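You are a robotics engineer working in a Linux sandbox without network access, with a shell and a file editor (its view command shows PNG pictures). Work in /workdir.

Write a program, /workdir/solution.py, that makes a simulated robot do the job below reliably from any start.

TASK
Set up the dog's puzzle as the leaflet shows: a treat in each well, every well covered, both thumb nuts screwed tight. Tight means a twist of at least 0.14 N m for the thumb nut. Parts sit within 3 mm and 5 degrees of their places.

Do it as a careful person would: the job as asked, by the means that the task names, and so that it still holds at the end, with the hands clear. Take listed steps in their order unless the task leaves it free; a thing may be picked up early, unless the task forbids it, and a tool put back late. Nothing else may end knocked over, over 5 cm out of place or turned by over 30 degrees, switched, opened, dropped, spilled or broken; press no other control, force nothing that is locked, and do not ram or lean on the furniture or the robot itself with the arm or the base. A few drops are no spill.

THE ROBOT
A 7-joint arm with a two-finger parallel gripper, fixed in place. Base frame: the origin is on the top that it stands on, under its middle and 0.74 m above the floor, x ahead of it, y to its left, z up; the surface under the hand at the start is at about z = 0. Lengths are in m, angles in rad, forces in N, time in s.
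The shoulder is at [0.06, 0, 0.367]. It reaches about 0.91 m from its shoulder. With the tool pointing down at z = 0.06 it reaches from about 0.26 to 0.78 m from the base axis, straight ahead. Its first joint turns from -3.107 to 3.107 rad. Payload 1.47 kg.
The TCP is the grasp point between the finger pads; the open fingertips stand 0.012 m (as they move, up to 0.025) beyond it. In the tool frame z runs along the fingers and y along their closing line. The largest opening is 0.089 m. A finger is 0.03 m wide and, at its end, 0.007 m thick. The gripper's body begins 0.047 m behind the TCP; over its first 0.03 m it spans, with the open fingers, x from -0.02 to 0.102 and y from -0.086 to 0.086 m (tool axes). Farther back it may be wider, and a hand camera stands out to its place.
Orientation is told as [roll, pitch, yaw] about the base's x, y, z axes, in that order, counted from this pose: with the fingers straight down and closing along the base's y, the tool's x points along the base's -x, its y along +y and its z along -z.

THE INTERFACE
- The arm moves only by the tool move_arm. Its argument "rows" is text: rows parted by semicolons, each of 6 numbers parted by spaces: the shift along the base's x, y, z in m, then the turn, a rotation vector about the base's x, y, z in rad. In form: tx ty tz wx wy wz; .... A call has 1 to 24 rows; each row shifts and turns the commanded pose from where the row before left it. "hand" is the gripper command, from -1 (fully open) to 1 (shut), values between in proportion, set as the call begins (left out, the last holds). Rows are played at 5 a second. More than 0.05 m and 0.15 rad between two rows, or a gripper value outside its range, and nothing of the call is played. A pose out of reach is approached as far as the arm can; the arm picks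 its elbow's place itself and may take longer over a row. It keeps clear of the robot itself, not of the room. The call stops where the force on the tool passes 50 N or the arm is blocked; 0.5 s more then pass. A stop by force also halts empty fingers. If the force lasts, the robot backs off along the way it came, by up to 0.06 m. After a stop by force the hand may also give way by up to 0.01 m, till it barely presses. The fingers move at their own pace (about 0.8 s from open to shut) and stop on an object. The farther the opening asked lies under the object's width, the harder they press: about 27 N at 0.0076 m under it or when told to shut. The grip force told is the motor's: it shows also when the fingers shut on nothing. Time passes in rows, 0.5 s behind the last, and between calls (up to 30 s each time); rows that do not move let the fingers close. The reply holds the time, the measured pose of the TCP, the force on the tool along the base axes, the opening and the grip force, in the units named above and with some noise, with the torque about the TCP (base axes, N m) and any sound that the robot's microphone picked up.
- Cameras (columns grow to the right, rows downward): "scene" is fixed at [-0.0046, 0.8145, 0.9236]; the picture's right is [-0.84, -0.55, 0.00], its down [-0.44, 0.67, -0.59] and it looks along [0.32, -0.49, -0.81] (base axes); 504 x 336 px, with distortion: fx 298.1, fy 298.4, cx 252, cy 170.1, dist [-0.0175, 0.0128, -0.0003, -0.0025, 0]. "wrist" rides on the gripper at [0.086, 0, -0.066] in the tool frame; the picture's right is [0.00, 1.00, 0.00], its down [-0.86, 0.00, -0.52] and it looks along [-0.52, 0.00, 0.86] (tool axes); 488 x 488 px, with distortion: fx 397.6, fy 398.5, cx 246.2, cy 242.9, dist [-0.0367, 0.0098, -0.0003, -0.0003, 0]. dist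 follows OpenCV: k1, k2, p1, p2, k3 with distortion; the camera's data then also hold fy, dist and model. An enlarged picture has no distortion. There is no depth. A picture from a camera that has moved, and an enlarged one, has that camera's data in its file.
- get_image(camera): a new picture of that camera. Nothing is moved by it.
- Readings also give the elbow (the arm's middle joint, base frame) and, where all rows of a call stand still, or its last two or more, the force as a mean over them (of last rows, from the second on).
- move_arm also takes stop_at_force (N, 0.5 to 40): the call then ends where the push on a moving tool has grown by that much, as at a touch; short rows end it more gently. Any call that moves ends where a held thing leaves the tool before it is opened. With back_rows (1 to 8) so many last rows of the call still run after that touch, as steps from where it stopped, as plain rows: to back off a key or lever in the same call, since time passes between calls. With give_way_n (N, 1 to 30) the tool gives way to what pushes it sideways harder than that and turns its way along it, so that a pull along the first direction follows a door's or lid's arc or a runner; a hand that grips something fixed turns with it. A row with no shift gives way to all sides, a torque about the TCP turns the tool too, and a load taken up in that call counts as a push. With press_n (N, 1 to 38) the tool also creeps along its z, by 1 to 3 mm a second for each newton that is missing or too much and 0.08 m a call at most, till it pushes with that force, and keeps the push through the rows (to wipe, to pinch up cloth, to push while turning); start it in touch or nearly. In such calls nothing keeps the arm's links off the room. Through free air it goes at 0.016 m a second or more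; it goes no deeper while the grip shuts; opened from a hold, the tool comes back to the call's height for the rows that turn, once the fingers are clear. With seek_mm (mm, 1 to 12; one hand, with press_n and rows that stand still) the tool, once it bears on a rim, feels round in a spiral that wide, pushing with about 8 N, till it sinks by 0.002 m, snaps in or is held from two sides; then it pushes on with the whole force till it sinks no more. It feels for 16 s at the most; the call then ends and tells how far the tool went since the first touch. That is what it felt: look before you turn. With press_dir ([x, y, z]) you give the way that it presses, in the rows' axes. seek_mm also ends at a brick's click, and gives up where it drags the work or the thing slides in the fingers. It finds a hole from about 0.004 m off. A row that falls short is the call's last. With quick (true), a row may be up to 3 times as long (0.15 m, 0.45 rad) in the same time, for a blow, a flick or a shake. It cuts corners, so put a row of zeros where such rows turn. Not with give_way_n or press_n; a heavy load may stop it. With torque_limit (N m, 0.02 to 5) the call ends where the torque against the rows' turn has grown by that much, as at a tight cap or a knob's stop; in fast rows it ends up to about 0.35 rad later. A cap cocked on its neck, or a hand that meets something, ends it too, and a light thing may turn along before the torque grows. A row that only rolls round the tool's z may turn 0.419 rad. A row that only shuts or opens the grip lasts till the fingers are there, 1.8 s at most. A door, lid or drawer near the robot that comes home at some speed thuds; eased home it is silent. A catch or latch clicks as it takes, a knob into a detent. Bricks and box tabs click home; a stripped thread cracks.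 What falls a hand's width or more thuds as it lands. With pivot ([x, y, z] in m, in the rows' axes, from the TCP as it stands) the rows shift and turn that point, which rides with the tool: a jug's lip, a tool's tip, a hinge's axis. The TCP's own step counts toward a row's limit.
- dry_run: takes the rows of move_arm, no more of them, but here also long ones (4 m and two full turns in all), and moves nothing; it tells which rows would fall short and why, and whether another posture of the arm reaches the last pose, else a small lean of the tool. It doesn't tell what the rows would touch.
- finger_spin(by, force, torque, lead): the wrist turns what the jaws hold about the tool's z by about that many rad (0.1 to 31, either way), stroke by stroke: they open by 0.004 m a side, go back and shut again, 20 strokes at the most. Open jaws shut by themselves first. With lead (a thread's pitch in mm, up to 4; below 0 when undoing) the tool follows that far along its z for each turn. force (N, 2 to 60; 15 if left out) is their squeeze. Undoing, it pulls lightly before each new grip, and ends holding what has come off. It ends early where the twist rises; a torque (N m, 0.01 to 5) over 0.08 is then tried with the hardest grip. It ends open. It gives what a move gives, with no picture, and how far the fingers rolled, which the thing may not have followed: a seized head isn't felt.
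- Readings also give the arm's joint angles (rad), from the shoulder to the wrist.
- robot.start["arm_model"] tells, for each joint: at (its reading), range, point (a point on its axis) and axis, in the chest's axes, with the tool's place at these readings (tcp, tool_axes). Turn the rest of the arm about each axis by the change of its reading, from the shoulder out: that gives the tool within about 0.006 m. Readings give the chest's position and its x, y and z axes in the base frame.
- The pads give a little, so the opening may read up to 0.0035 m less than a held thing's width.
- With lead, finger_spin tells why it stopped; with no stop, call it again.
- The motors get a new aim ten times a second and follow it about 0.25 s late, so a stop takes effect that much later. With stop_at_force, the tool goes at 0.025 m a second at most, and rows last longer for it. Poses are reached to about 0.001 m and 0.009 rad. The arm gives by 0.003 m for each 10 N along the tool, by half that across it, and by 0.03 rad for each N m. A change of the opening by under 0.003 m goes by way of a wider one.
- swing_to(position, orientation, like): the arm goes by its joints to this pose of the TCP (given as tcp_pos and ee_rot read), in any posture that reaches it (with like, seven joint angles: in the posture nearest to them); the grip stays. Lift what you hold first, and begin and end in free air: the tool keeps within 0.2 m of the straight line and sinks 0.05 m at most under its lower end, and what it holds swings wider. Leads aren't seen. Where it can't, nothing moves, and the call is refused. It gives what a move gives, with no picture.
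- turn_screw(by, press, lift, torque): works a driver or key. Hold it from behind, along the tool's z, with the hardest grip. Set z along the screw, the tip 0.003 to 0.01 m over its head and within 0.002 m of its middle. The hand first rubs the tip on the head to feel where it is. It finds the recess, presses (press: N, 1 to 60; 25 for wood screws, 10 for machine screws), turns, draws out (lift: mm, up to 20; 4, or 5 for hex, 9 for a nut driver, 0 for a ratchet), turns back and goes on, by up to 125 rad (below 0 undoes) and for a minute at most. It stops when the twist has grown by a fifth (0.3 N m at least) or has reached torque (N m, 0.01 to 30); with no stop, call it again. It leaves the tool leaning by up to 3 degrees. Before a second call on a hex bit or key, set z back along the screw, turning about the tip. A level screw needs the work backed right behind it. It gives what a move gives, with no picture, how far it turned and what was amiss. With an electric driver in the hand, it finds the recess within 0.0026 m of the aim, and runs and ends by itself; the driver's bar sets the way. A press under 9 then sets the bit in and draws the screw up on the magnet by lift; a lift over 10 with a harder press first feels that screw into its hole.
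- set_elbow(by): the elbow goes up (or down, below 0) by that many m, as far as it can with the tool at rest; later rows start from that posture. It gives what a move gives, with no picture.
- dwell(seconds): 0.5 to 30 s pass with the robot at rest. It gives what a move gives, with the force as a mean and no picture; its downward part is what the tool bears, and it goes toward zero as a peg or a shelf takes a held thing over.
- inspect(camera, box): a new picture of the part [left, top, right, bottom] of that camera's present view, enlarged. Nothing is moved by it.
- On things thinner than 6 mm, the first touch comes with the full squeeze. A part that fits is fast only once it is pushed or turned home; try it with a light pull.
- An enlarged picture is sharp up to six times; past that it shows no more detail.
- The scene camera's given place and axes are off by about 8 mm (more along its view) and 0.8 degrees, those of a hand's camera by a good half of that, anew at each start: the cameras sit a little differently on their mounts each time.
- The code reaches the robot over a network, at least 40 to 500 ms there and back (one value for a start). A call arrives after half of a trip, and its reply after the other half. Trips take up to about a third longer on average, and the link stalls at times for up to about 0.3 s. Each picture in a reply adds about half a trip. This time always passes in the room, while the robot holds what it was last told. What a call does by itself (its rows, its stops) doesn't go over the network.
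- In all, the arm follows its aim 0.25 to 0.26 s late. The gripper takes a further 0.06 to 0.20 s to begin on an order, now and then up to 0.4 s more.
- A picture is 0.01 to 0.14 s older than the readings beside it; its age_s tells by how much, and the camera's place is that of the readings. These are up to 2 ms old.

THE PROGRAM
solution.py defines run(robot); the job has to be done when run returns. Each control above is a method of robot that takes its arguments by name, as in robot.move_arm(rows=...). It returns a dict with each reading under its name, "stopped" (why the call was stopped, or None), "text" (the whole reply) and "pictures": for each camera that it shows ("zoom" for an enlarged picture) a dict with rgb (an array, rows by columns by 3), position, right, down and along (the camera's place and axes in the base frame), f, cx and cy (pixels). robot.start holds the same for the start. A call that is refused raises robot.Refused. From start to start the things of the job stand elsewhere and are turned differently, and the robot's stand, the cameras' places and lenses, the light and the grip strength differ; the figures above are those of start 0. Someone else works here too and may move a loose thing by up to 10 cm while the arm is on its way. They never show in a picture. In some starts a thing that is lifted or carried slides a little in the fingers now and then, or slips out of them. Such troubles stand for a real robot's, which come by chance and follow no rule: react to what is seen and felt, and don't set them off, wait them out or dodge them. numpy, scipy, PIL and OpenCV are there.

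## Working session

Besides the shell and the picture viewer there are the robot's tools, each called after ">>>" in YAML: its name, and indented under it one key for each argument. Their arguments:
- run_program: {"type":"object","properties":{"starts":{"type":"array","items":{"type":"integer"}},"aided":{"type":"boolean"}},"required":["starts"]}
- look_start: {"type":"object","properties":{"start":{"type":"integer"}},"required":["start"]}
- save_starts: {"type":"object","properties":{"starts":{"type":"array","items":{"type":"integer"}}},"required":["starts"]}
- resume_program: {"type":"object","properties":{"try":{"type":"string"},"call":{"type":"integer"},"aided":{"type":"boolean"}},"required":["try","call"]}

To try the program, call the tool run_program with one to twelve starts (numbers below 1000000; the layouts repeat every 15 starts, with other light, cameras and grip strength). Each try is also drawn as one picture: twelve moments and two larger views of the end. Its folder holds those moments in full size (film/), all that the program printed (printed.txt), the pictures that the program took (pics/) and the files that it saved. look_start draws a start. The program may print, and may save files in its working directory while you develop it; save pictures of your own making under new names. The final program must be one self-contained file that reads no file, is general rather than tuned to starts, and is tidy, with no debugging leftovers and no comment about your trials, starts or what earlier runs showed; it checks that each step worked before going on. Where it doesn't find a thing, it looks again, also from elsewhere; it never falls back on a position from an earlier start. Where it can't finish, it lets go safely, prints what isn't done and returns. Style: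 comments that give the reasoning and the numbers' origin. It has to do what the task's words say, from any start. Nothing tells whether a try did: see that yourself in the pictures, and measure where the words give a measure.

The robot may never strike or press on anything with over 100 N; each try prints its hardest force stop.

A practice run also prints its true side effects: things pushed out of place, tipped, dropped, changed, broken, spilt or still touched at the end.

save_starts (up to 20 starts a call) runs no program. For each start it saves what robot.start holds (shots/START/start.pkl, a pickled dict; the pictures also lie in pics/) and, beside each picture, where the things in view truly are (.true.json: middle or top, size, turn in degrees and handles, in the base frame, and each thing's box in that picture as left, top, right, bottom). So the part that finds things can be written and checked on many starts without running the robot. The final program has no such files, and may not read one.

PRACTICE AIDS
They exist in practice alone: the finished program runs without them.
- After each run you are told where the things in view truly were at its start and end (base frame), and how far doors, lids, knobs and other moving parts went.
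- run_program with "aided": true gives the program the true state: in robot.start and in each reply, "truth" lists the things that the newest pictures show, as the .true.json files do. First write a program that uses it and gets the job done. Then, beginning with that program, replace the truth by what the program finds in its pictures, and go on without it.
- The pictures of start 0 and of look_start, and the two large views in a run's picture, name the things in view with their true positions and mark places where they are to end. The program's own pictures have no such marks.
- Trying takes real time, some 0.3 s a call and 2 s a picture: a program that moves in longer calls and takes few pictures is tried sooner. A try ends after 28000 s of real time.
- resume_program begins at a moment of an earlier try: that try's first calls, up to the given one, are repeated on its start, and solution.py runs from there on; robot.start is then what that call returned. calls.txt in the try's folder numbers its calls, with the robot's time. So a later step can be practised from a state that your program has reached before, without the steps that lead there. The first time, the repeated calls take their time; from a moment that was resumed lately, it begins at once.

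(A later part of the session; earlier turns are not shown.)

```bash
cd /workdir && cat src/2_vision.py
```

```text
# ----------------------------------------------------------------------------------- vision
TABLE_GREEN = np.array([0.82, 1.0, 0.80])  # the table's colour in neutral light
WOOD_HUE = (30, 44)


class Camera:
    """What is learnt about the hand's camera during the job."""

    def __init__(self, start):
        self.mount = inverse(reading_pose(start)) @ camera_pose(start["pictures"]["wrist"])
        self.gains = np.ones(3)

    def balance(self, views):
        """Takes out the colour cast, by the table that fills much of these views."""
        pixels = np.vstack([view.rgb[::4, ::4].reshape(-1, 3) for view in views]).astype(float)
        red, green, blue = pixels.T
        table = pixels[(green > 0.545 * (red + blue)) & (green > 0.98 * red) & (green > 50)]
        if len(table):
            colour = np.median(table, axis=0)
            self.gains = TABLE_GREEN / colour * colour[1]
        for view in views:
            view.develop()


def reading_pose(reply):
    roll, pitch, yaw = reply["ee_rot"]
    return tool_pose(reply["tcp_pos"], yaw, pitch, roll)


def camera_pose(picture):
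    result = pose(picture["position"])
    axes = np.array([picture["right"], picture["down"], picture["along"]]).T
    result[:3, :3] = Rotation.from_matrix(axes).as_matrix()
    return result


class View:
    """One picture of the hand's camera.

    It is placed by the tool's reading, in which the arm is also steered: the camera's place
    as told with the picture differs from that by about a millimetre.
    """

    def __init__(self, picture, camera, tool, gap):
        self.camera, self.tool, self.gap = camera, tool, gap
        self.rgb = np.asarray(picture["rgb"])
        self.shape = self.rgb.shape[:2]
        self.focal = np.array([picture["f"], picture.get("fy", picture["f"])])
        # cx and cy count from the picture's corner, array indices from a pixel's middle.
        self.centre = np.array([picture["cx"], picture["cy"]]) - 0.5
        self.dist = np.array(picture.get("dist", np.zeros(5)), float)
        self.develop()

    def develop(self):
        smooth = cv2.GaussianBlur((self.rgb * self.camera.gains).astype(np.float32), (0, 0), 0.8)
        self.smooth = smooth
        hue, self.saturation, self.value = cv2.split(cv2.cvtColor(smooth, cv2.COLOR_RGB2HSV))
        self.hue = (hue + 90) % 360 - 90
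        red, green, blue = cv2.split(smooth)
        self.table = (green > 0.545 * (red + blue) + 1) & (np.abs(red - blue) < 0.2 * green)
        # Shares of colour ignore shadows; the offsets keep the grain of dark pixels down.
        self.chroma = smooth / (smooth.sum(axis=2, keepdims=True) + 20)
        self.log = np.log(smooth + 10)

    @property
    def pose(self):
        return self.tool @ self.camera.mount

    def pixels(self, points):
        """Where points given in the camera's frame show."""
        x, y = np.clip(points[:, :2] / np.maximum(points[:, 2:], 0.005), -3, 3).T
        k1, k2, p1, p2, k3 = self.dist
        r2 = np.minimum(x * x + y * y, 1.5)  # beyond the picture the lens model does not hold
        radial = 1 + r2 * (k1 + r2 * (k2 + r2 * k3))
        bent = np.c_[x * radial + 2 * p1 * x * y + p2 * (r2 + 2 * x * x),
                     y * radial + 2 * p2 * x * y + p1 * (r2 + 2 * y * y)]
        return bent * self.focal + self.centre

    def project(self, points):
        return self.pixels(moved(inverse(self.pose), points))

    def on_level(self, pixels, z):
        """The points at height z that these pixels show."""
        flat = (np.reshape(pixels, (-1, 1, 2)) - self.centre) / self.focal
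        flat = cv2.undistortPoints(flat, np.eye(3), self.dist)[:, 0]
        rays = np.c_[flat, np.ones(len(flat))] @ self.pose[:3, :3].T
        eye = self.pose[:3, 3]
        return eye + rays * ((z - eye[2]) / np.minimum(rays[:, 2:], -0.05))

    def read(self, layer, pixels, outside=0):
        """A layer's values at these pixels."""
        columns, rows = np.round(pixels).astype(int).T
        inside = (rows >= 0) & (rows < self.shape[0]) & (columns >= 0) & (columns < self.shape[1])
        return np.where(inside, layer[rows * inside, columns * inside], outside)

    def paint(self, solids, frame=np.eye(4), grow=0):
        """The pixels that these solids cover, with a rim of so many more."""
        mask = np.zeros(self.shape, np.uint8)
        to_camera = inverse(self.pose) @ frame
        for solid in solids:
            corners = moved(to_camera, solid)
            if corners[:, 2].max() > 0.02:
                hull = cv2.convexHull(np.round(self.pixels(corners) * 8).astype(np.int32))
                cv2.fillConvexPoly(mask, hull, 1, shift=3)
        return grown(mask, grow)

    def fingers(self, grow=5):
        return self.paint(finger_solids(self.gap), self.tool, grow)

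    def coloured(self, hue, saturation):
        return ((self.hue > hue[0]) & (self.hue < hue[1]) & (self.saturation > saturation)
                & (self.value > 14))

    def table_top(self):
        """The table with whatever stands on it: the hull of its green."""
        green = cv2.erode(self.table.astype(np.uint8), np.ones((5, 5), np.uint8))
        _, labels, stats, _ = cv2.connectedComponentsWithStats(green)
        areas = stats[1:, cv2.CC_STAT_AREA]
        mask = np.zeros(self.shape, np.uint8)
        if len(areas) and areas.max() > 500:
            large = np.isin(labels, 1 + np.flatnonzero(areas > 0.05 * areas.max()))
            cv2.fillConvexPoly(mask, cv2.convexHull(cv2.findNonZero(large.astype(np.uint8))), 1)
        return grown(mask, 4)


def grown(mask, by):
    kernel = cv2.getStructuringElement(cv2.MORPH_ELLIPSE, (2 * by + 1, 2 * by + 1))
    return cv2.dilate(mask.astype(np.uint8), kernel) > 0


def patches(mask, least):
    """The connected patches of a mask, the largest first, without thin fringes of colour."""
    opened = cv2.morphologyEx(mask.astype(np.uint8), cv2.MORPH_OPEN, np.ones((3, 3), np.uint8))
    _, labels, stats, _ = cv2.connectedComponentsWithStats(opened)
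    areas = stats[1:, cv2.CC_STAT_AREA]
    return [labels == 1 + index for index in np.argsort(-areas) if areas[index] >= least]


def centroid(mask):
    moments = cv2.moments(mask.astype(np.uint8), binaryImage=True)
    return np.array([moments["m10"], moments["m01"]]) / max(moments["m00"], 1)


def outline(view, solids, to_camera):
    """Points on the outline of joined solids, with directions that run round it clockwise."""
    seen = [view.pixels(moved(to_camera, solid)).astype(np.float32) for solid in solids]
    orders = [cv2.convexHull(pixels, returnPoints=False).ravel() for pixels in seen]
    points, directions = [], []
    for index, (solid, order) in enumerate(zip(solids, orders)):
        spots, ways = along_edges(list(zip(solid[order], solid[np.roll(order, -1)])), 0.002)
        pixels = view.pixels(moved(to_camera, spots))
        free = np.ones(len(spots), bool)
        for other in range(len(solids)):
            if other != index:
                hull = seen[other][orders[other]]
                free &= [cv2.pointPolygonTest(hull, tuple(pixel), True) < -1.5 for pixel in pixels]
        points.append(spots[free])
        directions.append(ways[free])
    return np.vstack(points), np.vstack(directions)


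class Sight:
    """A model's edges as looked for in one view, leaving out the hidden pixels."""

    def __init__(self, view, hidden):
        self.view, self.hidden = view, hidden

    def edges(self, to_camera):
        return BOARD_EDGES

    def contrast(self, pixels):
        """How strong an edge is between each two samples across the model's edge."""
        return np.linalg.norm(self.steps(self.view.log, pixels), axis=-1)

    @staticmethod
    def samples(layer, pixels):
        pixels = pixels.astype(np.float32)
        return cv2.remap(layer, pixels[..., 0], pixels[..., 1], cv2.INTER_LINEAR,
                         borderMode=cv2.BORDER_REPLICATE)

    def steps(self, layer, pixels):
        values = self.samples(layer, pixels)
        return values[:, 8:] - values[:, :-8]

    def match(self, to_camera, reach):
        """Searches across the edges for their image, as far as reach (m) to either side.

        Gives the model's points, the pixels found for them, the normals there, and which
        of the points have a clear edge.
        """
        view = self.view
        points, directions = self.edges(to_camera)
        near = moved(to_camera, points)
        pixels = view.pixels(near)
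        along = view.pixels(moved(to_camera, points + 1e-4 * directions)) - pixels
        along /= np.linalg.norm(along, axis=1, keepdims=True) + 1e-12
        normals = np.c_[along[:, 1], -along[:, 0]]
        shown = (near[:, 2] > 0.03) & ~view.read(self.hidden, pixels, True).astype(bool)
        shown &= np.all((pixels > 3) & (pixels < np.array(view.shape[::-1]) - 4), axis=1)
        points, pixels, normals = points[shown], pixels[shown], normals[shown]
        if not len(points):
            return points, pixels, normals, np.zeros(0, bool)
        span = max(2.5, reach * view.focal[0] / np.median(near[shown, 2]))
        offsets = np.arange(-span - 1, span + 1.01, 0.25)  # a step spans 8 samples, or 2 pixels
        strength = self.contrast(pixels[:, None] + offsets[:, None] * normals[:, None])
        offsets = offsets[4:-4]
        # Among edges of like strength the nearest is the likeliest.
        best = (strength * (1 - 0.4 * (offsets / span) ** 2)).argmax(axis=1)
        found = pixels + offsets[best, None] * normals
        clear = (strength[np.arange(len(best)), best] > 0.06) & (best > 0) & (best < len(offsets) - 1)
        return points, found, normals, clear & ~view.read(self.hidden, found, True).astype(bool)


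class PartSight(Sight):
    """A part's outline, which is where its own colour ends."""

    def __init__(self, view, hidden, kind):
        super().__init__(view, hidden)
        self.kind = kind
        self.colour = None

    def edges(self, to_camera):
        view = self.view
        if self.colour is None:
            own = view.paint(self.kind.solids, view.pose @ to_camera) & ~self.hidden
            own &= view.coloured(self.kind.hue, self.kind.saturation)
            self.colour = np.median(view.chroma[own], axis=0) if own.any() else np.full(3, np.nan)
        return outline(view, self.kind.solids, to_camera)

    def contrast(self, pixels):
        unlike = np.linalg.norm(self.samples(self.view.chroma, pixels) - self.colour, axis=-1)
        # Colour tells which edge it is, but spreads from the brighter side; the step in
        # brightness tells more exactly where it is.
        ending = ndimage.maximum_filter1d(unlike[:, 8:] - unlike[:, :-8], 9, axis=1)
        step = np.linalg.norm(self.steps(self.view.smooth, pixels), axis=-1)
        return np.nan_to_num(4 * ending * (step / (ndimage.maximum_filter1d(step, 17, axis=1) + 0.5)))


@dataclass
class Fit:
    values: np.ndarray
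    share: float    # of the edge points in view that lie on an edge in the picture
    misfit: float   # their mean distance from it, in pixels, each counted as 2 at the most


def refine(sights, to_camera, spread, reaches):
    """Fits values so that the edges of to_camera(values, view) fall on those in the views.

    The values start at zero and are held to it by their spread. Each round searches less far.
    """
    spread = np.asarray(spread, float)
    values, errors, total = np.zeros(len(spread)), np.zeros(0), 0
    for reach in reaches:
        matches = [sight.match(to_camera(values, sight.view), reach) for sight in sights]
        total = sum(len(clear) for *_, clear in matches)

        def distances(trial):
            return np.concatenate([
                ((sight.view.pixels(moved(to_camera(trial, sight.view), points[clear]))
                  - found[clear]) * normals[clear]).sum(axis=1)
                for sight, (points, found, normals, clear) in zip(sights, matches)])

        scale = max(0.6, 500 * reach)  # pixels; matches further off than this count little
        for _ in range(4):
            errors = distances(values)
            slopes = np.array([(distances(values + 1e-5 * unit) - errors) / 1e-5
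                               for unit in np.eye(len(values))])
            # Neighbouring points err alike, so each counts as if it were off by 2 pixels.
            weights = 1 / (1 + (errors / scale) ** 2) / 2.0 ** 2
            values = values - np.linalg.solve(
                (slopes * weights) @ slopes.T + np.diag(spread ** -2),
                (slopes * weights) @ errors + values / spread ** 2)
        errors = np.abs(distances(values))
    total = max(total, 12)  # a handful of points proves nothing
    return Fit(values, (errors < 1.3).sum() / total,
               (np.minimum(errors, 2).sum() + 2 * (total - len(errors))) / total)


def shifted(frame, values):
    """A frame after a shift along the base's axes and a turn about its own origin."""
    result = twist(np.r_[0, 0, 0, values[3:6]]) @ frame
    result[:3, 3] = frame[:3, 3] + values[:3]
    return result


def fit_pose(sights, guess, spread, reaches):
    """Refines a pose in the base frame; spread holds for its shift and its turn."""
    fit = refine(sights, lambda values, view: inverse(view.pose) @ shifted(guess, values),
                 spread, reaches)
    return shifted(guess, fit.values), fit


FIXED = 1e-5  # the spread of a value that is known


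def flat(shift, turn, height=FIXED):
    """The spread of a thing that lies level."""
    return [shift, shift, height, FIXED, FIXED, turn]


def rough_pose(view, patch, kind, z, hidden):
    """The level pose at height z in which a part best covers a patch."""
    middle = centroid(patch)
    height = z + kind.height / 3
    start = view.on_level(middle, height)[0]
    best = Thing(kind, pose(start), 0.0)
    for yaw in np.arange(0, kind.symmetry, np.pi / 18) if kind.symmetry else [0.0]:
        frame = pose((*start[:2], z), yaw)
        for _ in range(2):
            drawn = view.paint(kind.solids, frame) & ~hidden
            if drawn.any():
                frame[:2, 3] += (start - view.on_level(centroid(drawn), height)[0])[:2]
        drawn = view.paint(kind.solids, frame) & ~hidden
        match = (drawn & patch).sum() / (drawn | patch).sum()
        if match > best.match:
            best = Thing(kind, frame, match)
    return best


def spot_parts(view, hidden):
    """The parts that lie on the table in this view, roughly placed."""
    hidden = hidden | view.fingers()
    allowed = view.table_top() & ~hidden
    things = []
    for kind in KINDS:
        for patch in patches(view.coloured(kind.hue, kind.saturation) & allowed, 25):
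            place = view.on_level(centroid(patch), 0.01)[0]
            size = view.paint(kind.solids, pose((*place[:2], 0))).sum()
            # Treats and covers share their hue, but a cover is either stronger in colour or aglare.
            dull = np.median(view.saturation[patch]) < 0.72 and np.median(view.value[patch]) < table_value(view)
            if 0.3 * size < patch.sum() < 1.8 * size and {TREAT: dull, COVER: not dull}.get(kind, True):
                thing = rough_pose(view, patch, kind, 0.0, hidden)
                thing.match *= min(1.0, patch.sum() / (0.7 * size))  # less if partly hidden
                things.append(thing)
    return [thing for thing in things if thing.match > 0.3]


def board_patch(view, hidden):
    """The largest patch of wood on the table, or None."""
    wood = view.coloured(WOOD_HUE, 0.36) & view.table_top() & ~hidden
    found = patches(wood, 1500)
    return found[0] if found else None


def find_leaflet(views):
    """The leaflet's pose: where a sheet of paper stands behind a strip of bare table."""
    across = np.linspace(-0.195, 0.195, 9)
    up = np.linspace(0.015, 0.29, 6)
    sheet = moved(LEAFLET_SHEET, [(x, y, 0) for x in across for y in up])
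    beside = moved(LEAFLET_SHEET, [(side * 0.232, y, 0) for side in (-1, 1) for y in up])
    before = np.array([(x, -0.018, 0) for x in np.linspace(-0.22, 0.22, 13)])
    layers = []
    for view in views:
        paper = (view.saturation < 0.17) & ~view.table & (view.value > 0.85 * table_value(view))
        # Closing the mask fills the drawings in.
        paper = cv2.morphologyEx(paper.astype(np.uint8), cv2.MORPH_CLOSE, np.ones((9, 9), np.uint8))
        seen = ~view.fingers()
        layers.append([cv2.GaussianBlur(((2.0 * mask - 1) * seen).astype(np.float32), (0, 0), 3)
                       for mask in (paper, view.table)])

    def scores(trials):
        x, y, yaw = (column[:, None] for column in trials.T)
        total = np.zeros(len(trials))
        for points, layer, sign in ((sheet, 0, 1), (beside, 0, -1), (before, 1, 1.5)):
            placed = np.stack([x + np.cos(yaw) * points[:, 0] - np.sin(yaw) * points[:, 1],
                               y + np.sin(yaw) * points[:, 0] + np.cos(yaw) * points[:, 1],
                               0 * x + points[:, 2]], axis=-1).reshape(-1, 3)
            for view, both in zip(views, layers):
                votes = view.read(both[layer], view.project(placed))
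                total += sign * votes.reshape(len(trials), -1).sum(axis=1)
        return total

    # It stands within the arm's reach and faces the robot, give or take 50 degrees.
    trials = np.array([(*around_shoulder(bearing, radius, 0)[:2], bearing - np.pi / 2 + facing)
                       for radius in np.arange(0.3, 0.85, 0.03)
                       for bearing in np.arange(-1.9, 1.9, 0.045 / radius)
                       for facing in np.arange(-0.9, 0.91, 0.15)])
    trials = trials[np.argsort(-scores(trials))[:25]]
    for step in (0.016, 0.008, 0.004, 0.002):
        moves = cuboid(*[(-1, 0, 1)] * 3) * (step, step, 4 * step)
        trials = (trials[:, None] + moves).reshape(-1, 3)
        votes = scores(trials)
        trials = trials[np.argsort(-votes)[:25]]
    x, y, yaw = trials[0]
    return pose((x, y, 0), yaw), votes.max() / len(sheet)


def table_value(view):
    return np.median(view.value[view.table]) if view.table.any() else np.inf


def around_shoulder(bearing, radius, z):
    return np.array([SHOULDER[0] + radius * np.cos(bearing), radius * np.sin(bearing), z])


def bearing_of(place):
    return np.arctan2(place[1], place[0] - SHOULDER[0])


def radius_of(place):
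    return np.hypot(place[0] - SHOULDER[0], place[1])



def board_guesses(view, patch):
    """The two poses, half a turn apart, of the rectangle round a patch of wood."""
    corners = view.on_level(cv2.findNonZero(patch.astype(np.uint8))[:, 0], DECK)[:, :2]
    middle, (length, width), degrees = cv2.minAreaRect(corners.astype(np.float32))
    yaw = np.radians(degrees + 90 * (width > length))
    return [pose((*middle, 0), yaw + turn) for turn in (0, np.pi)]
```

```bash
cd /workdir && cat src/3_motion.py
```

```text
# ----------------------------------------------------------------------------------- motion
# The last joint is in the middle of its range when the camera is on the hand's far side, and at
# its end 3.05 rad from there. This "swivel" is kept within less, as the elbow shifts it a little.
MOST_SWIVEL = 2.7
# Upper arm and forearm add up to 0.649 m; some bend is kept.
MOST_STRETCH = 0.643
# At this height of the TCP a carried part passes 0.02 m over the knobs on the board.
TRAVEL = 0.12


def to_polar(tool):
    """A tool pose as bearing, radius, height, swivel, lean and roll."""
    roll, lean, yaw = Rotation.from_matrix((tool @ DOWN)[:3, :3]).as_euler("xyz")
    place = tool[:3, 3]
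    bearing = bearing_of(place)
    return np.array([bearing, radius_of(place), place[2], wrap(yaw - bearing - np.pi), lean, roll])


def from_polar(polar):
    bearing, radius, z, swivel, lean, roll = polar
    return tool_pose(around_shoulder(bearing, radius, z), bearing + np.pi + swivel, lean, roll)


def swivel_of(tool):
    return to_polar(tool)[3]


def wrist_of(tool):
    """The wrist lies 0.247 m behind the TCP and 0.076 m to the side, towards the shoulder."""
    behind = backed(tool, 0.247)[:3, 3]
    inward = SHOULDER - behind
    inward -= tool[:3, 2] * (inward @ tool[:3, 2])
    return behind + 0.076 * inward / np.linalg.norm(inward)


def within_reach(tool):
    return np.linalg.norm(wrist_of(tool) - SHOULDER) < MOST_STRETCH


def box_points(solids, spacing):
    """Points over the faces of the solids' bounding boxes."""
    points = []
    for solid in solids:
        low, high = solid.min(axis=0), solid.max(axis=0)
        grid = cuboid(*[np.linspace(a, b, int(np.ceil((b - a) / spacing)) + 1) for a, b in zip(low, high)])
        points.append(grid[np.any(np.isclose(grid, low) | np.isclose(grid, high), axis=1)])
    return np.vstack(points)


def hand_points(gap, load=None):
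    """The hand's surface in the tool's frame, with that of a thing that it holds."""
    points = [box_points(finger_solids(gap), 0.012), box_points(HAND_SOLIDS, 0.022)]
    if load:
        points += [moved(load.pose, solid) for solid in load.kind.solids]
    return np.vstack(points)


class Obstacles:
    """Boxes to keep clear of, each with a margin of its own."""

    def __init__(self):
        self.boxes = []

    def add(self, solids, frame, margin):
        for solid in solids:
            low, high = solid.min(axis=0), solid.max(axis=0)
            self.boxes.append((inverse(frame @ pose((low + high) / 2)), (high - low) / 2, margin))

    def distance(self, points, radii=0.0):
        """The least room between balls at these points and the boxes, up to 0.05 m."""
        middle = points.mean(axis=0)
        extent = np.linalg.norm(points - middle, axis=1).max() + np.max(radii)
        least = 0.05
        for to_box, half, margin in self.boxes:
            if np.linalg.norm(np.maximum(np.abs(moved(to_box, middle)) - half, 0)) < extent + 0.07:
                beyond = np.abs(moved(to_box, points)) - half
                gaps = np.linalg.norm(np.maximum(beyond, 0), axis=1) + np.minimum(beyond.max(axis=1), 0)
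                least = min(least, (gaps - radii).min() - margin)
        return least

    def clearance(self, tool, hand):
        """The room left round the hand, the wrist and the forearm's lower end."""
        wrist = wrist_of(tool)
        forearm = SHOULDER + (0, 0, 0.1) - wrist  # the elbow is above the shoulder
        balls = [backed(tool, back)[:3, 3] for back in (0.16, 0.20, 0.24, 0.27)]
        balls += [wrist, wrist + 0.25 * forearm * (radius_of(wrist) > 0.3)]
        return min(self.distance(moved(tool, hand)), self.distance(np.array(balls), 0.052))


def eased(start, end, length, turn):
    """Steps from start to end that begin and end gently and keep within a row's limits."""
    count = int(np.ceil(1.5 * max(length / 0.045, turn / 0.135))) + 1
    shares = np.arange(1, count + 1) / count
    return [start + (end - start) * share for share in shares ** 2 * (3 - 2 * shares)]


def polar_path(corners):
    """Tool poses along legs that are straight in polar terms, so that they go round the robot."""
    path = []
    for start, end in zip(corners, corners[1:]):
        change = np.abs(end - start)
        length = np.linalg.norm([change[0] * max(start[1], end[1]), change[1], change[2]])
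        turn = np.linalg.norm([end[0] + end[3] - start[0] - start[3], change[4], change[5]])
        if length > 1e-4 or turn > 1e-3:
            path += [from_polar(polar) for polar in eased(start, end, length, turn)]
    return path


def straight_path(start, end, step):
    """Tool poses on the straight line, at most step apart."""
    shift, turn = end[:3, 3] - start[:3, 3], turn_between(start, end)
    count = int(max(1, np.ceil(np.linalg.norm(shift) / step), np.ceil(np.linalg.norm(turn) / 0.1)))
    return [shifted(start, np.r_[shift, turn] * (index + 1) / count) for index in range(count)]


def as_rows(start, path):
    rows = [np.r_[end[:3, 3] - begin[:3, 3], turn_between(begin, end)]
            for begin, end in zip([start] + path, path)]
    return "; ".join(" ".join(f"{number:.6f}" for number in row) for row in rows)


def hand_command(gap):
    return float(np.clip(1 - 2 * gap / FULL_GAP, -1, 1))


class Arm:
    """Moves the arm to absolute poses.

    Rows count from the commanded pose, which the robot does not tell. The joints go in steps
    of 0.1 degrees, so the measured pose scatters round it by half a millimetre. It is therefore
    followed here by adding up the rows, and drawn to the running mean of the readings.
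    """

    def __init__(self, robot):
        self.robot = robot
        self.take(robot.start)

    def take(self, reply):
        """Starts afresh from a reading, after a call that chose its own way."""
        self.reply = reply
        self.aim = self.tool
        self.readings = 1
        return reply

    @property
    def tool(self):
        return reading_pose(self.reply)

    @property
    def gap(self):
        return self.reply["finger_gap"]

    @property
    def polar(self):
        """The commanded pose; near the last joint's ends its reading tells the swivel's side."""
        polar = to_polar(self.aim)
        if abs(polar[3]) > 2.0 and polar[3] * self.reply["joint angles"][6] > 0:
            polar[3] -= 2 * np.pi * np.sign(polar[3])
        return polar

    def follow(self, path, **options):
        """Plays a path; gives the reason if it was cut short."""
        for first in range(0, len(path), 24):
            part = path[first:first + 24]
            self.reply = self.robot.move_arm(rows=as_rows(self.aim, part), **options)
            options.pop("hand", None)
            stopped = self.reply["stopped"]
            error = np.r_[self.tool[:3, 3] - part[-1][:3, 3], turn_between(part[-1], self.tool)]
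            if stopped and "as far along as the tool got" in stopped:
                self.aim = nearest_on([self.aim] + part, self.tool[:3, 3])
            elif stopped or np.linalg.norm(error[:3]) > 0.004 or np.linalg.norm(error[3:]) > 0.03:
                self.take(self.reply)
                stopped = stopped or "the arm fell short"
            else:
                self.readings = min(self.readings + 1, 6)
                self.aim = shifted(part[-1], error / self.readings)
            if stopped:
                return stopped
        return None

    def line(self, goal, step=0.02, **options):
        return self.follow(straight_path(self.aim, goal, step), **options)

    def touch(self, goal, force=3.0, step=0.001):
        """Creeps towards the goal; tells whether something was met on the way."""
        stopped = self.line(goal, step, stop_at_force=force)
        if stopped and "as much as was asked" not in stopped:
            raise Setback(stopped)
        return bool(stopped)

    def grip(self, gap):
        """Sets the fingers' opening; at zero they take hold with their full force."""
        self.reply = self.robot.move_arm(rows="0 0 0 0 0 0", hand=hand_command(gap))

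    def can_follow(self, path):
        """Asks the robot, which knows its own body and its joints' ends."""
        picked = np.unique(np.linspace(0, len(path) - 1, 24).round().astype(int))
        reply = self.robot.dry_run(rows=as_rows(self.aim, [path[index] for index in picked]))
        return "fall short" not in reply["text"]

    def routes(self, goal, obstacles, hand):
        """The clear ways to a pose, the lowest and most direct first."""
        start, end = self.polar, to_polar(goal)
        # A way may be as tight as its ends are, but no tighter.
        least = min(0.004, obstacles.clearance(self.aim, hand), obstacles.clearance(goal, hand)) - 0.001
        # Only a short way may stay low: something may have been put in it unseen.
        ways = [[start, end]] if apart(self.aim, goal) < 0.03 else []
        for height, radius in itertools.product((TRAVEL, 0.15, 0.19, 0.25, 0.36), (None, 0.6, 0.4)):
            ups = [start.copy(), end.copy()]
            for corner in ups:
                corner[2] = max(corner[2], height)
            if radius is None:
                ways.append([start, *ups, end])
                continue
            # Turn where there is room: drawn in from the leaflet, or out from the stand.
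            for corner in ups:
                corner[1] = np.clip(corner[1], 0.33, radius)
            ways.append([start, *ups, end])
            ways.append([start, np.r_[start[:2], ups[0][2], start[3:]], *ups,
                         np.r_[end[:2], ups[1][2], end[3:]], end])
        for corners in ways:
            path = polar_path(corners) or [goal]
            if all(within_reach(tool) and obstacles.clearance(tool, hand) >= least for tool in path):
                yield path

    def travel(self, goal, obstacles, hand, then=(), gap=None):
        """Goes to a pose if the poses to follow can be reached from it; tells whether it did."""
        for path in itertools.islice(self.routes(goal, obstacles, hand), 3):
            if self.can_follow(path + list(then)):
                # Two rows at rest let the arm settle before a picture is taken.
                options = {} if gap is None else {"hand": hand_command(gap)}
                stopped = self.follow(path + [goal] * 2, **options)
                if stopped:
                    raise Setback(stopped)
                return True
        return False


def nearest_on(path, place):
    """The pose on a path that is nearest to a place."""
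    fine = [tool for start, end in zip(path, path[1:]) for tool in straight_path(start, end, 0.0001)]
    return min([path[0]] + fine, key=lambda tool: np.linalg.norm(tool[:3, 3] - place))
```

```bash
cd /workdir && cat src/4_scene.py
```

```text
# ------------------------------------------------------------------------------------ scene
TABLE_SOLID = cuboid((-2, 2), (-2, 2), (-1, 0))


def aimed(target, distance, swivel, lean):
    """The tool pose in which the camera looks at a point from that far."""
    tool = tool_pose((0, 0, 0), bearing_of(target) + np.pi + swivel, lean)
    tool[:3, 3] = target - tool[:3, :3] @ (CAMERA_PLACE + distance * CAMERA_AXIS)
    return tool


class Scene:
    """What is known of the table, kept up to date by looking."""

    def __init__(self, robot, arm):
        self.robot, self.arm = robot, arm
        self.camera = Camera(robot.start)
        self.slots = leaflet_steps()
        self.leaflet = self.board = None
        self.loose = []     # the parts that lie on the table
        self.held = None    # the part in the hand, posed in the tool's frame
        self.overview = []  # the views of the last survey

    def picture(self):
        reply = self.robot.get_image(camera="wrist")
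        return View(reply["pictures"]["wrist"], self.camera, self.arm.tool, self.arm.gap)

    def fitted(self):
        return [Thing(slot.kind, self.board @ slot.pose) for slot in self.slots if slot.filled]

    def fixtures(self):
        """The robot's stand, the leaflet and the wall."""
        obstacles = Obstacles()
        obstacles.add(STAND_SOLIDS, np.eye(4), 0.004)
        if self.leaflet is not None:
            # The survey places the leaflet to about a centimetre.
            obstacles.add([np.vstack(LEAFLET_TILES)], self.leaflet @ LEAFLET_SHEET, 0.012)
            obstacles.add(LEAFLET_BACKING, self.leaflet, 0.004)
        return obstacles

    def obstacles(self, skip=None):
        obstacles = self.fixtures()
        obstacles.add([TABLE_SOLID], np.eye(4), -0.004)
        if self.board is not None:
            obstacles.add(BOARD_SOLIDS, self.board, -0.002)
            for thing in self.fitted():
                obstacles.add(thing.kind.solids, thing.pose, 0.0)
        for thing in self.loose:
            if thing is not skip:
                obstacles.add(thing.kind.solids, thing.pose, 0.003)
        return obstacles

    def hand(self, gap=None):
        return hand_points(self.arm.gap if gap is None else gap, self.held)

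    def foreground(self, view):
        """The pixels of the hand, its load, the stand and the leaflet with its drawn parts."""
        mask = view.fingers() | view.paint(STAND_SOLIDS[:1], grow=3)
        if self.leaflet is not None:
            mask |= view.paint(LEAFLET_TILES, self.leaflet @ LEAFLET_SHEET, 6)
        if self.held:
            mask |= view.paint(self.held.kind.solids, view.tool @ self.held.pose, 8)
        return mask

    def off_table(self, view):
        """The pixels in which nothing can be seen lying on the table."""
        mask = self.foreground(view)
        if self.board is not None:
            mask |= view.paint(BOARD_SOLIDS, self.board, 4) | self.on_board(view)
        return mask

    def on_board(self, view, skip=None):
        """The pixels of the parts that have been fitted; the treats lie below the rims."""
        mask = np.zeros(view.shape, bool)
        for slot in self.slots if self.board is not None else []:
            if slot.filled and slot is not skip and slot.kind is not TREAT:
                mask |= view.paint(slot.kind.solids, self.board @ slot.pose, 3)
        return mask

    def look_at(self, target, distance=0.26, swivel=None, lean=0.35):
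        """A view of a point, as nearly from that side and at that lean as there is room for."""
        obstacles, fixtures, hand = self.obstacles(), self.fixtures(), self.hand()
        wanted = np.clip(self.arm.polar[3], -1.5, 1.5) if swivel is None else swivel
        choices = itertools.product(wanted + np.arange(-2, 2.1, 0.5), lean + np.arange(-0.6, 0.61, 0.2))
        for turn, tilt in sorted(choices, key=lambda c: abs(c[0] - wanted) + 3 * abs(c[1] - lean)):
            tool = aimed(target, distance, turn, tilt)
            sight_line = np.linspace(moved(tool, CAMERA_PLACE), target, 14)[:-2]
            if (abs(swivel_of(tool)) < MOST_SWIVEL and within_reach(tool)
                    and obstacles.clearance(tool, hand) > 0.02 and fixtures.distance(sight_line) > 0.012
                    and self.arm.travel(tool, obstacles, hand)):
                return self.picture()
        raise Setback("there is no place to look from")

    def survey(self, again=0):
        """Looks over the table from high up; each repeat does so from other places."""
        arm = self.arm
        if self.leaflet is None:
            # Nothing is known yet: rise, and draw in over the stand, before turning the hand.
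            start = arm.polar
            above = start + (0, 0, 0.06, 0, 0, 0)
            drawn_in = np.r_[start[0], 0.4, 0.46, start[3:]]
            arm.follow(polar_path([start, above, drawn_in, np.r_[drawn_in[:3], 0, 0, 0]]))
        # From 0.5 m up five views overlap and show the half circle that the arm reaches.
        radius, z, lean = ((0.39, 0.5, 0.58), (0.36, 0.42, 0.25), (0.42, 0.42, 0.8))[again % 3]
        bearings = np.linspace(-1.5, 1.5, 5) if again == 0 else np.linspace(-1.8, 1.8, 8)
        views = []
        for bearing in bearings[::-1] if arm.polar[0] > 0 else bearings:
            if arm.travel(from_polar([bearing, radius, z, 0, lean, 0]), self.obstacles(), self.hand()):
                views.append(self.picture())
        if not views:
            raise Setback("there is no place to look from")
        self.overview = views
        if self.leaflet is None:
            self.camera.balance(views)
            leaflet, score = find_leaflet(views)
            note("leaflet", leaflet, score)
            if score < 0.5:
                raise Setback("the leaflet was not found")
            self.leaflet = leaflet

    def board_sight(self, view):
        return Sight(view, self.foreground(view) | self.on_board(view))

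    def find_board(self, views):
        """Finds the board anew, as the largest patch of wood in these views."""
        found = [(board_patch(view, self.foreground(view)), view) for view in views]
        found = [(patch, view) for patch, view in found if patch is not None]
        if not found:
            raise Setback("the board was not found")
        patch, view = max(found, key=lambda pair: pair[0].sum())
        for _ in range(3):
            view = self.look_at(view.on_level(centroid(patch), DECK)[0], 0.44, 0.0, STRAIGHT_DOWN)
            patch = board_patch(view, self.foreground(view))
            if patch is None:
                break
            fits = [fit_pose([self.board_sight(view)], guess, [0.02, 0.02, 0.006, 0.01, 0.01, 0.1],
                             (0.012, 0.008, 0.005, 0.003, 0.002))
                    for guess in board_guesses(view, patch)]
            board, fit = min(fits, key=lambda pair: pair[1].misfit)
            note("board", board, [f[1] for f in fits])
            if fit.share > 0.6:
                self.board = pose((*board[:2, 3], 0), yaw_of(board))
                return view
        raise Setback("the board was not found")

    def calibrate(self, first):
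        """Finds how the camera sits on the hand, from views of the board from several sides."""
        middle = moved(self.board, (0, 0, DECK))
        views = [first] + [self.look_at(middle, distance, swivel, lean) for distance, swivel, lean in (
            (0.30, -1.8, 0.3), (0.20, -0.9, 0.0), (0.26, 0.0, 0.8), (0.20, 0.9, 0.1), (0.26, 1.8, 0.5))]
        sights = [self.board_sight(view) for view in views]
        # The mount is told to be off by about 5 mm and half a degree. The table is level.
        spread = np.r_[[0.005] * 3, [0.01] * 3, flat(0.01, 0.03, 0.001)]
        guess, mount = self.board, self.camera.mount
        fit = refine(sights, lambda values, view: inverse(view.tool @ mount @ twist(values[:6]))
                     @ shifted(guess, values[6:]), spread, (0.012, 0.008, 0.005, 0.003, 0.0015, 0.001))
        note("calibration", fit)
        if fit.share < 0.6:
            raise Setback("the views of the board do not agree")
        self.camera.mount = mount @ twist(fit.values[:6])
        self.board = shifted(guess, fit.values[6:])

    def explore(self):
        """Finds the leaflet, the board, the camera's true place and the parts."""
        for again in range(3):
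            try:
                self.survey(again)
                self.calibrate(self.find_board(self.overview))
                for view in self.overview:
                    self.notice(view)
                return
            except Setback as setback:
                note("setback", str(setback))
                reason = setback
        raise Stuck(reason)

    def track_board(self, view):
        """Refines the board's pose in a view; tells whether it is still about where it was."""
        board, fit = fit_pose([self.board_sight(view)], self.board, flat(0.003, 0.015), (0.003, 0.0015, 0.001))
        note("track", board, fit)
        if fit.share < 0.5:
            return False
        self.board = board
        return True

    def notice(self, view):
        """Brings the list of loose parts up to date with a view; gives those that it shows."""
        hidden = self.off_table(view)
        shown = []
        for thing in spot_parts(view, hidden):
            known = [old for old in self.loose
                     if old.kind is thing.kind and apart(old.pose, thing.pose) < 0.025]
            if not known:
                self.loose.append(thing)
            elif thing.match > min(known[0].match, 0.6):
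                known[0].pose, known[0].match = thing.pose, thing.match
            shown.append(known[0] if known else thing)
        # Glare can hide a part's colour, so it is only dropped where something else shows instead.
        known = np.any([view.table] + [view.paint(thing.kind.solids, thing.pose, 2) for thing in shown], axis=0)
        for thing in list(self.loose):
            place = view.paint(thing.kind.solids, thing.pose) & ~hidden
            if thing not in shown and place.sum() > 100 and known[place].mean() > 0.75:
                self.loose.remove(thing)
        return shown

    def measure(self, thing, views, last=False):
        """Refines the pose of a part on the table; tells whether it fits these views."""
        kind = thing.kind
        sights = [PartSight(view, self.off_table(view), kind) for view in views]
        spread = flat(0.01, 0.3 if kind.symmetry else FIXED)
        # What has no table showing round it lies on the tray.
        view = views[0]
        rim = view.paint(kind.solids, thing.pose, 9) & ~view.paint(kind.solids, thing.pose, 4)
        rim &= ~self.off_table(view)
        thing.pose[2, 3] = TRAY_FLOOR if view.table[rim].sum() < 0.3 * rim.sum() else 0.0
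        note("rim", float(view.table[rim].mean()))
        # A slider is only 2 mm longer than wide, too little for the rough pose to tell.
        guesses = [thing.pose @ pose(yaw=turn) for turn in (0, np.pi / 2)[:1 + (kind is SLIDER)]]
        fits = [fit_pose(sights, guess, spread, (0.004, 0.002, 0.001, 0.001)) for guess in guesses]
        found, fit = min(fits, key=lambda pair: pair[1].misfit)
        note("measure", kind.name, found, [f[1] for f in fits])
        if fit.share < 0.5 or (last and fit_pose(sights[-1:], found, [FIXED] * 6, [0.001])[1].share < 0.4):
            return False
        thing.pose = found
        return True

    def examine(self, thing, side=None):
        """A close view of a loose part, or of one of its kind near its place, and that part."""
        for _ in range(3):
            place = moved(thing.pose, (0, 0, 0.01))
            view = self.look_at(place, swivel=side)
            shown = [other for other in self.notice(view) if other.kind is thing.kind]
            nearest = min(shown, key=lambda other: apart(other.pose, pose(place)), default=None)
            if nearest is None:
                break
            thing = nearest
            if apart(thing.pose, pose(place)) < 0.04:
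                if self.measure(thing, [view]):
                    return thing, view
                break
        raise Setback(f"the {thing.kind.name} was not found where it had been")

    def measure_held(self, view):
        """Refines the held part's pose in the hand; tells whether it is still there."""
        held = self.held
        sight = PartSight(view, view.fingers(4), held.kind)
        # The pads fix it along and about all but their own plane; a round handle can also roll.
        spread = [0.004, 0.0005, 0.0003, 0.005, 0.08, 0.1 if held.kind.symmetry else FIXED]
        to_camera = inverse(self.camera.mount)
        fit = refine([sight], lambda values, _: to_camera @ shifted(held.pose, values),
                     spread, (0.005, 0.0025, 0.001, 0.0006))
        note("held", held.kind.name, shifted(held.pose, fit.values), fit)
        if fit.share < 0.4:
            return False
        held.pose = shifted(held.pose, fit.values)
        return True

    def measure_fitted(self, slot, view):
        """The pose, in the board's frame, of the part that lies at a slot; None if none shows."""
        kind = slot.kind
        hidden = self.foreground(view) | self.on_board(view, slot)
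        if kind in (TREAT, SLIDER, BLOCK):
            hidden |= view.paint(BOARD_SOLIDS[1:5], self.board, 2)
        if kind is TREAT:
            hidden |= ~view.paint([disc(WELL_RADIUS - 0.001, DECK, *slot.pose[:2, 3])], self.board)
        spread = flat(0.01, 0.2 if kind.symmetry else FIXED, 0.003 if kind is NUT else FIXED)
        found, fit = fit_pose([PartSight(view, hidden, kind)], self.board @ slot.pose, spread,
                              (0.005, 0.003, 0.001, 0.001))
        note("fitted", slot.name, inverse(slot.pose) @ inverse(self.board) @ found, fit)
        return inverse(self.board) @ found if fit.share > 0.4 else None
```

```bash
cd /workdir && cat src/5_job.py
```

```text
# -------------------------------------------------------------------------------------- job
def grip_pose(kind, yaw, tip, lean=0.0):
    """The tool's pose in a part's frame, with the fingers' lowest corners at the height tip."""
    tool = tool_pose((0, 0, 0), yaw, lean)
    reach = tip_reach(kind.width(tool[:3, 1]))
    corner = moved(tool, (-np.sign(lean) * FINGER_HALF, 0, reach))
    # Leaning pads cover more of the handle when it lies nearer to their lowest corner.
    anchor = moved(tool, (-1.2 * FINGER_HALF * np.clip(lean, -0.5, 0.5), 0, reach))
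    tool[:3, 3] = -anchor[0], -anchor[1], tip - corner[2]
    return tool


def lowest_tip(tool, gap):
    return moved(tool, np.vstack(finger_solids(gap)))[:, 2].min()


def handle_width(kind, grip):
    return kind.width(grip[:3, 1])


def stand_off(tool):
    """Where the hand waits before a grip, with the fingertips well over the handle."""
    return raised(backed(tool, 0.03), 0.015)


def usable(tool):
    return within_reach(tool) and abs(swivel_of(tool)) < MOST_SWIVEL


def cramped(tool):
    """The arm meets its own column once the back of the hand is within 0.2 m of its axis."""
    return radius_of(backed(tool, 0.247)[:3, 3]) < 0.225


def variants(kind, target):
    """The poses in which a part is equally right at its place."""
    step = kind.symmetry or np.pi / 6
    return [target @ pose(yaw=turn) for turn in np.arange(0, 2 * np.pi - 0.01, step)]


FINGER_ROOM = 0.016  # the fingers open by this much more than the handle is wide


class Job:
    def __init__(self, robot):
        self.robot = robot
        self.arm = Arm(robot)
        self.scene = Scene(robot, self.arm)

    # Choosing grips

    def room(self, tool, hand, obstacles):
        """The room round the hand at a grip and on its way there; below zero if unusable."""
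        if not (usable(tool) and usable(stand_off(tool))):
            return -1.0
        return min(obstacles.clearance(tool, hand), obstacles.clearance(stand_off(tool), hand))

    def placings(self, kind, grip, slot):
        """The costs and poses, in the board's frame, of the ways to fit a part held by this grip."""
        scene = self.scene
        obstacles = scene.obstacles()
        hand = hand_points(handle_width(kind, grip) + FINGER_ROOM)
        choices = []
        for target in variants(kind, slot.pose):
            tools = [scene.board @ place @ grip for place in stops(slot, target)]
            room = min(self.room(tool, hand, obstacles) for tool in tools)
            if room > 0:
                choices.append((swivel_of(tools[0]) ** 2 + 100 * max(0, 0.01 - room), target))
        return sorted(choices, key=lambda choice: choice[0])

    def grips(self, thing, slot, view):
        """The grips for a part, best first, each with whether it can be fitted in that grip.

        A part too far off or too near the stand for an upright grip is taken at a lean, to be
        set down at a better place.
        """
        kind, obstacles = thing.kind, self.scene.obstacles(thing)
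        quarter = np.arange(4) * np.pi / 2
        around = np.arange(24) * np.pi / 12

        def ranked(choices):
            ranks = []
            for cost, grip in choices:
                tool, gap = thing.pose @ grip, handle_width(kind, grip) + FINGER_ROOM
                room = self.room(tool, hand_points(gap), obstacles)
                if room > 0 and not cramped(tool):
                    cost += 0.3 * swivel_of(tool) ** 2 + 200 * max(0, 0.01 - room)
                    ranks.append((cost + 4 * cluttered(view, thing, tool, gap), grip))
            return sorted(ranks, key=lambda rank: rank[0])

        yaws = around if kind.round else quarter[::2]
        if kind is COVER:
            yaws = np.pi + np.linspace(-1.2, 1.2, 9)  # so that the camera sees its eye in the hand
        ranks = []
        for cost, grip in ranked([(0, grip_pose(kind, yaw, kind.tip)) for yaw in yaws]):
            ranks += [(cost + 0.3 * more, grip) for more, _ in self.placings(kind, grip, slot)[:1]]
        for _, grip in sorted(ranks, key=lambda rank: rank[0])[:3]:
            yield grip, True
        for lean in (0, 0.15, 0.3, 0.45, 0.6, 0.75, 0.9):
            choices = [(0, grip_pose(kind, yaw, max(kind.handle_foot + 0.003, kind.tip - lean / 100), side * lean))
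                       for yaw in (around if kind.round else quarter) for side in {np.sign(lean), -np.sign(lean)}]
            for _, grip in ranked(choices)[:3]:
                yield grip, False

    # Taking and setting down

    def pick(self, thing, slot, view):
        """Takes a part up; tells whether the grip is one to fit it in."""
        arm, scene, kind = self.arm, self.scene, thing.kind
        obstacles = scene.obstacles()
        for grip, final in self.grips(thing, slot, view):
            tool, gap = thing.pose @ grip, handle_width(kind, grip) + FINGER_ROOM
            if arm.travel(stand_off(tool), obstacles, scene.hand(gap), [tool], gap):
                break
        else:
            raise Setback(f"the {kind.name} cannot be reached")
        note("grip", kind.name, grip, final)
        if not scene.measure(thing, [view, scene.picture()], last=True):
            raise Setback(f"the {kind.name} has been moved")
        tool = thing.pose @ grip
        if kind is TREAT and cluttered(view, thing, tool, gap) > 0.1:
            tool = raised(tool, max(0, TRAY_RIM + 0.0015 - lowest_tip(tool, gap)))
        arm.line(stand_off(tool))
        if arm.touch(tool, step=0.003):
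            # The tray's rim may stop a finger a little early, which leaves grip enough.
            short = np.linalg.norm(arm.aim[:3, 3] - tool[:3, 3])
            arm.line(backed(arm.aim, 0.002))
            if short > 0.004:
                arm.line(stand_off(tool))
                raise Setback(f"the fingers met something over the {kind.name}")
        arm.grip(0)
        note("closed", arm.gap, handle_width(kind, grip), arm.reply["grasp_force"], arm.reply["wrist_force"])
        # The pads give by up to 3.5 mm.
        if not -0.006 < arm.gap - handle_width(kind, grip) < 0.003:
            self.let_go(gap)
            raise Setback(f"the fingers missed the {kind.name}")
        scene.loose.remove(thing)
        scene.held = Thing(kind, inverse(arm.tool) @ thing.pose)
        scene.held.pose[1, 3] = 0.0  # the closing fingers centre it
        self.carry(arm.line(stand_off(tool), 0.012))
        return final

    def carry(self, stopped):
        if stopped:
            raise Setback(stopped)

    def let_go(self, gap=None):
        """Opens the fingers and draws the hand back."""
        arm = self.arm
        arm.grip(min(FULL_GAP, arm.gap + FINGER_ROOM) if gap is None else gap)
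        self.scene.held = None
        arm.line(stand_off(arm.aim), 0.012)

    def free_places(self):
        """Bare places on the table that the upright hand reaches with ease, the roomiest first."""
        scene = self.scene
        places = np.array([around_shoulder(bearing, radius, 0) for radius in np.arange(0.3, 0.63, 0.02)
                           for bearing in np.arange(-1.8, 1.8, 0.02 / radius)])
        obstacles = scene.obstacles()
        choices = []
        for place in places:
            for radius in (0.10, 0.08, 0.06, 0.045):
                ring = np.vstack([disc(share * radius, 0, *place[:2], 12) for share in (0.3, 0.65, 1)])
                if (np.any([view.read(view.table, view.project(ring)) for view in scene.overview], axis=0).all()
                        and obstacles.distance(ring + (0, 0, 0.02)) > 0.01):
                    choices.append((apart(pose(place), scene.board) - 6 * radius, radius, place))
                    break
        return [(radius, place) for _, radius, place in sorted(choices, key=lambda choice: choice[0])]

    def set_down(self):
        """Puts the held part on a bare place, from where it can be taken afresh."""
        arm, scene = self.arm, self.scene
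        held, obstacles = scene.held, scene.obstacles()
        middle = (held.kind.corners.min(axis=0) + held.kind.corners.max(axis=0)) / 2 * (1, 1, 0)
        extent = np.linalg.norm((held.kind.corners - middle)[:, :2], axis=1).max()
        opened = hand_points(arm.gap + FINGER_ROOM)
        for radius, place in self.free_places():
            if radius < extent + 0.015:
                continue
            targets = [pose(place, yaw) @ pose(-middle) for yaw in np.arange(12) * np.pi / 6]
            if held.kind is COVER:  # with its eye away from the robot, as it will be taken
                targets = [target for target in targets if np.cos(yaw_of(target) - bearing_of(place)) > -0.3]
            target = min(targets, key=lambda target: abs(swivel_of(target @ inverse(held.pose))))
            tool = target @ inverse(held.pose)
            if (self.room(tool, opened, obstacles) > 0.002
                    and arm.travel(raised(tool, 0.05), obstacles, scene.hand(), [tool])):
                break
        else:
            raise Setback("there is no bare place to set a part down")
        view = scene.picture()
        if not scene.measure_held(view):
            raise Setback(f"the {held.kind.name} is not in the hand as it was taken")
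        tool = target @ inverse(held.pose)
        arm.line(raised(tool, 0.012))
        arm.touch(raised(tool, -0.004), step=0.0015)
        thing = Thing(held.kind, target)
        scene.loose.append(thing)
        self.let_go()
        return thing

    def fetch(self, slot):
        """Ends with a part for this slot in the hand, in a grip to fit it in."""
        scene = self.scene
        for again in range(1, 4):
            things = [thing for thing in scene.loose if thing.kind is slot.kind]
            if things:
                break
            scene.survey(again)
            for view in scene.overview:
                scene.notice(view)
        else:
            raise Stuck(f"no {slot.kind.name} was found")
        thing = min(things, key=lambda thing: apart(thing.pose, scene.board) - thing.match)
        for _ in range(3):
            thing, view = scene.examine(thing)
            if self.pick(thing, slot, view):
                return
            thing = self.set_down()
        raise Setback(f"no grip was found to fit the {slot.kind.name} in")

    # Fitting

    def aim_at(self, place):
        """Looks at the board and the held part; gives the tool pose that puts it at that place."""
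        scene = self.scene
        view = scene.picture()
        if not scene.measure_held(view):
            raise Setback(f"the {scene.held.kind.name} is not in the hand as it was taken")
        if not scene.track_board(view):
            raise Setback("the board is not where it was")
        return scene.board @ place @ inverse(scene.held.pose)

    def bring(self, slot, height, targets=None):
        """Brings the held part to that height over its way in; gives its place and the tool's pose there."""
        arm, scene = self.arm, self.scene
        grip = inverse(scene.held.pose)
        for target in targets or [target for _, target in self.placings(slot.kind, grip, slot)]:
            tools = [scene.board @ place @ grip for place in stops(slot, target)]
            if arm.travel(raised(tools[0], height + 0.03), scene.obstacles(), scene.hand(), tools):
                break
        else:
            raise Setback(f"the place of the {slot.name} cannot be reached")
        for _ in range(2):
            tool = self.aim_at(stops(slot, target)[0])
            self.carry(arm.follow(straight_path(arm.aim, raised(tool, height), 0.012) + [raised(tool, height)]))
        return target, tool

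    def lower(self, tool, force=3.0):
        """Lowers the held part till it bears; gives how far it then is over where it should."""
        self.arm.touch(raised(tool, -0.003), force)
        note("lowered", self.arm.tool[:3, 3] - tool[:3, 3], self.arm.reply["wrist_force"], self.arm.reply["stopped"])
        return self.arm.tool[2, 3] - tool[2, 3]

    def fit_treat(self, slot):
        _, tool = self.bring(slot, 0.02)
        if self.arm.touch(tool, step=0.002) and self.arm.aim[2, 3] > tool[2, 3] + 0.003:
            self.arm.line(raised(tool, 0.02))
            raise Setback("the treat met the rim of its well")
        self.let_go(self.arm.gap + 0.008)

    def lay_in(self, slot):
        """Lays a slider or the block into the middle of the channel."""
        height = RAIL - DECK + 0.003
        for _ in range(3):
            target, tool = self.bring(slot, height)
            if self.lower(tool) < 0.002:
                return target
            self.arm.line(raised(tool, height))
        raise Setback(f"the {slot.name} does not go into the channel")

    def fit_slider(self, slot):
        arm, scene = self.arm, self.scene
        target = self.lay_in(slot)
        # Let go for a moment, so that it lies flat and passes under the lips.
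        arm.grip(arm.gap + 0.006)
        arm.grip(0)
        way = moved(scene.board, target[:3, 3]) - moved(scene.board, stops(slot, target)[0][:3, 3])
        goal = pose(way) @ arm.aim
        arm.touch(goal, 4.0, 0.003)
        note("slid", arm.tool[:3, 3] - goal[:3, 3], arm.reply["wrist_force"], arm.reply["stopped"])
        self.let_go()

    def fit_block(self, slot):
        self.lay_in(slot)
        self.let_go()

    def fit_cover(self, slot):
        height = STUD_TOP - DECK + 0.003
        for _ in range(3):
            _, tool = self.bring(slot, height)
            if self.lower(tool) < 0.002:
                self.let_go()
                return
            self.arm.line(raised(tool, height))
        raise Setback(f"the eye of the {slot.name} does not go over its stud")

    def sweep(self, slot):
        """The tool poses, evenly spaced, of the widest clear stroke round a stud."""
        stud = self.scene.board @ slot.pose @ grip_pose(NUT, 0, NUT.tip)
        obstacles, hand = self.scene.obstacles(), hand_points(0.046)
        polar = to_polar(stud)
        runs = [[]]
        for swivel in np.arange(2.5, -2.51, -0.1):  # clockwise from above, as a nut is screwed on
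            tool = from_polar([*polar[:3], swivel, 0, 0])
            if obstacles.clearance(tool, hand) > 0.002:
                runs[-1].append(tool)
            else:
                runs.append([])
        run = max(runs, key=len)
        spare = max(0, len(run) - 29)
        return run[spare // 2:][:29]

    def fit_nut(self, slot):
        arm = self.arm
        sweep = self.sweep(slot)
        stroke = 0.1 * (len(sweep) - 1)
        note("sweep", swivel_of(sweep[0]), stroke)
        start = inverse(self.scene.board) @ sweep[0] @ self.scene.held.pose
        _, tool = self.bring(slot, STUD_TOP - STUD_SHOULDER + 0.003, [pose(slot.pose[:3, 3], yaw_of(start))])
        height = self.lower(tool)
        rolled = 0.0
        while rolled < 50:
            reply = arm.take(self.robot.finger_spin(by=stroke, force=15, torque=0.2, lead=1.25))
            self.scene.held = None
            rolled += reply["fingers rolled"]
            note("spin", reply["fingers rolled"], reply["strokes"], swivel_of(arm.tool), arm.tool[:3, 3] - tool[:3, 3], reply["stopped"])
            if reply["stopped"]:
                break
            axis = raised(self.sweep_at(slot, sweep[0]), max(0, height - 0.00125 * rolled / (2 * np.pi)))
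            arm.follow(polar_path([arm.polar, to_polar(axis)]))
        self.let_go(0.046)

    def sweep_at(self, slot, tool):
        return tool_pose(moved(self.scene.board @ slot.pose, grip_pose(NUT, 0, NUT.tip)[:3, 3]), yaw_of(tool) + np.pi)

    def fill(self, slot):
        self.fetch(slot)
        {TREAT: self.fit_treat, SLIDER: self.fit_slider, BLOCK: self.fit_block,
         COVER: self.fit_cover, NUT: self.fit_nut}[slot.kind](slot)
        view = self.scene.picture()
        slot.filled = True
        self.scene.track_board(view)
        self.scene.measure_fitted(slot, view)

    def do(self):
        self.scene.explore()
        for slot in self.scene.slots:
            for _ in range(3):
                if not slot.filled:
                    try:
                        self.fill(slot)
                    except Setback as setback:
                        note("setback", str(setback))
                        if self.scene.held:
                            raise


def stops(slot, target):
    """Where the hand brings a part down, and where it lets go of it."""
    if slot.kind is TREAT:  # the fingers do not fit into a well, so they stop just over its rim
        return [raised(target, DECK + 0.0015 - TREAT.tip - WELL_FLOOR)] * 2
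    if slot.kind is SLIDER:  # it only goes in where the channel has no lips
        return [pose((-target[0, 3], 0, 0)) @ target, target]
    return [target] * 2


def cluttered(view, thing, tool, gap):
    """The share of the ground under the fingertips that is not bare table, such as the tray."""
    tips = moved(tool, cuboid(np.linspace(-0.017, 0.017, 5), (-gap / 2 - 0.009, -gap / 2, gap / 2, gap / 2 + 0.009),
                              [tip_reach(gap)]))
    bare = view.table | view.paint(thing.kind.solids, thing.pose, 3)
    return 1 - view.read(bare, view.project(tips * (1, 1, 0)), True).mean()


def run(robot):
    Job(robot).do()
```

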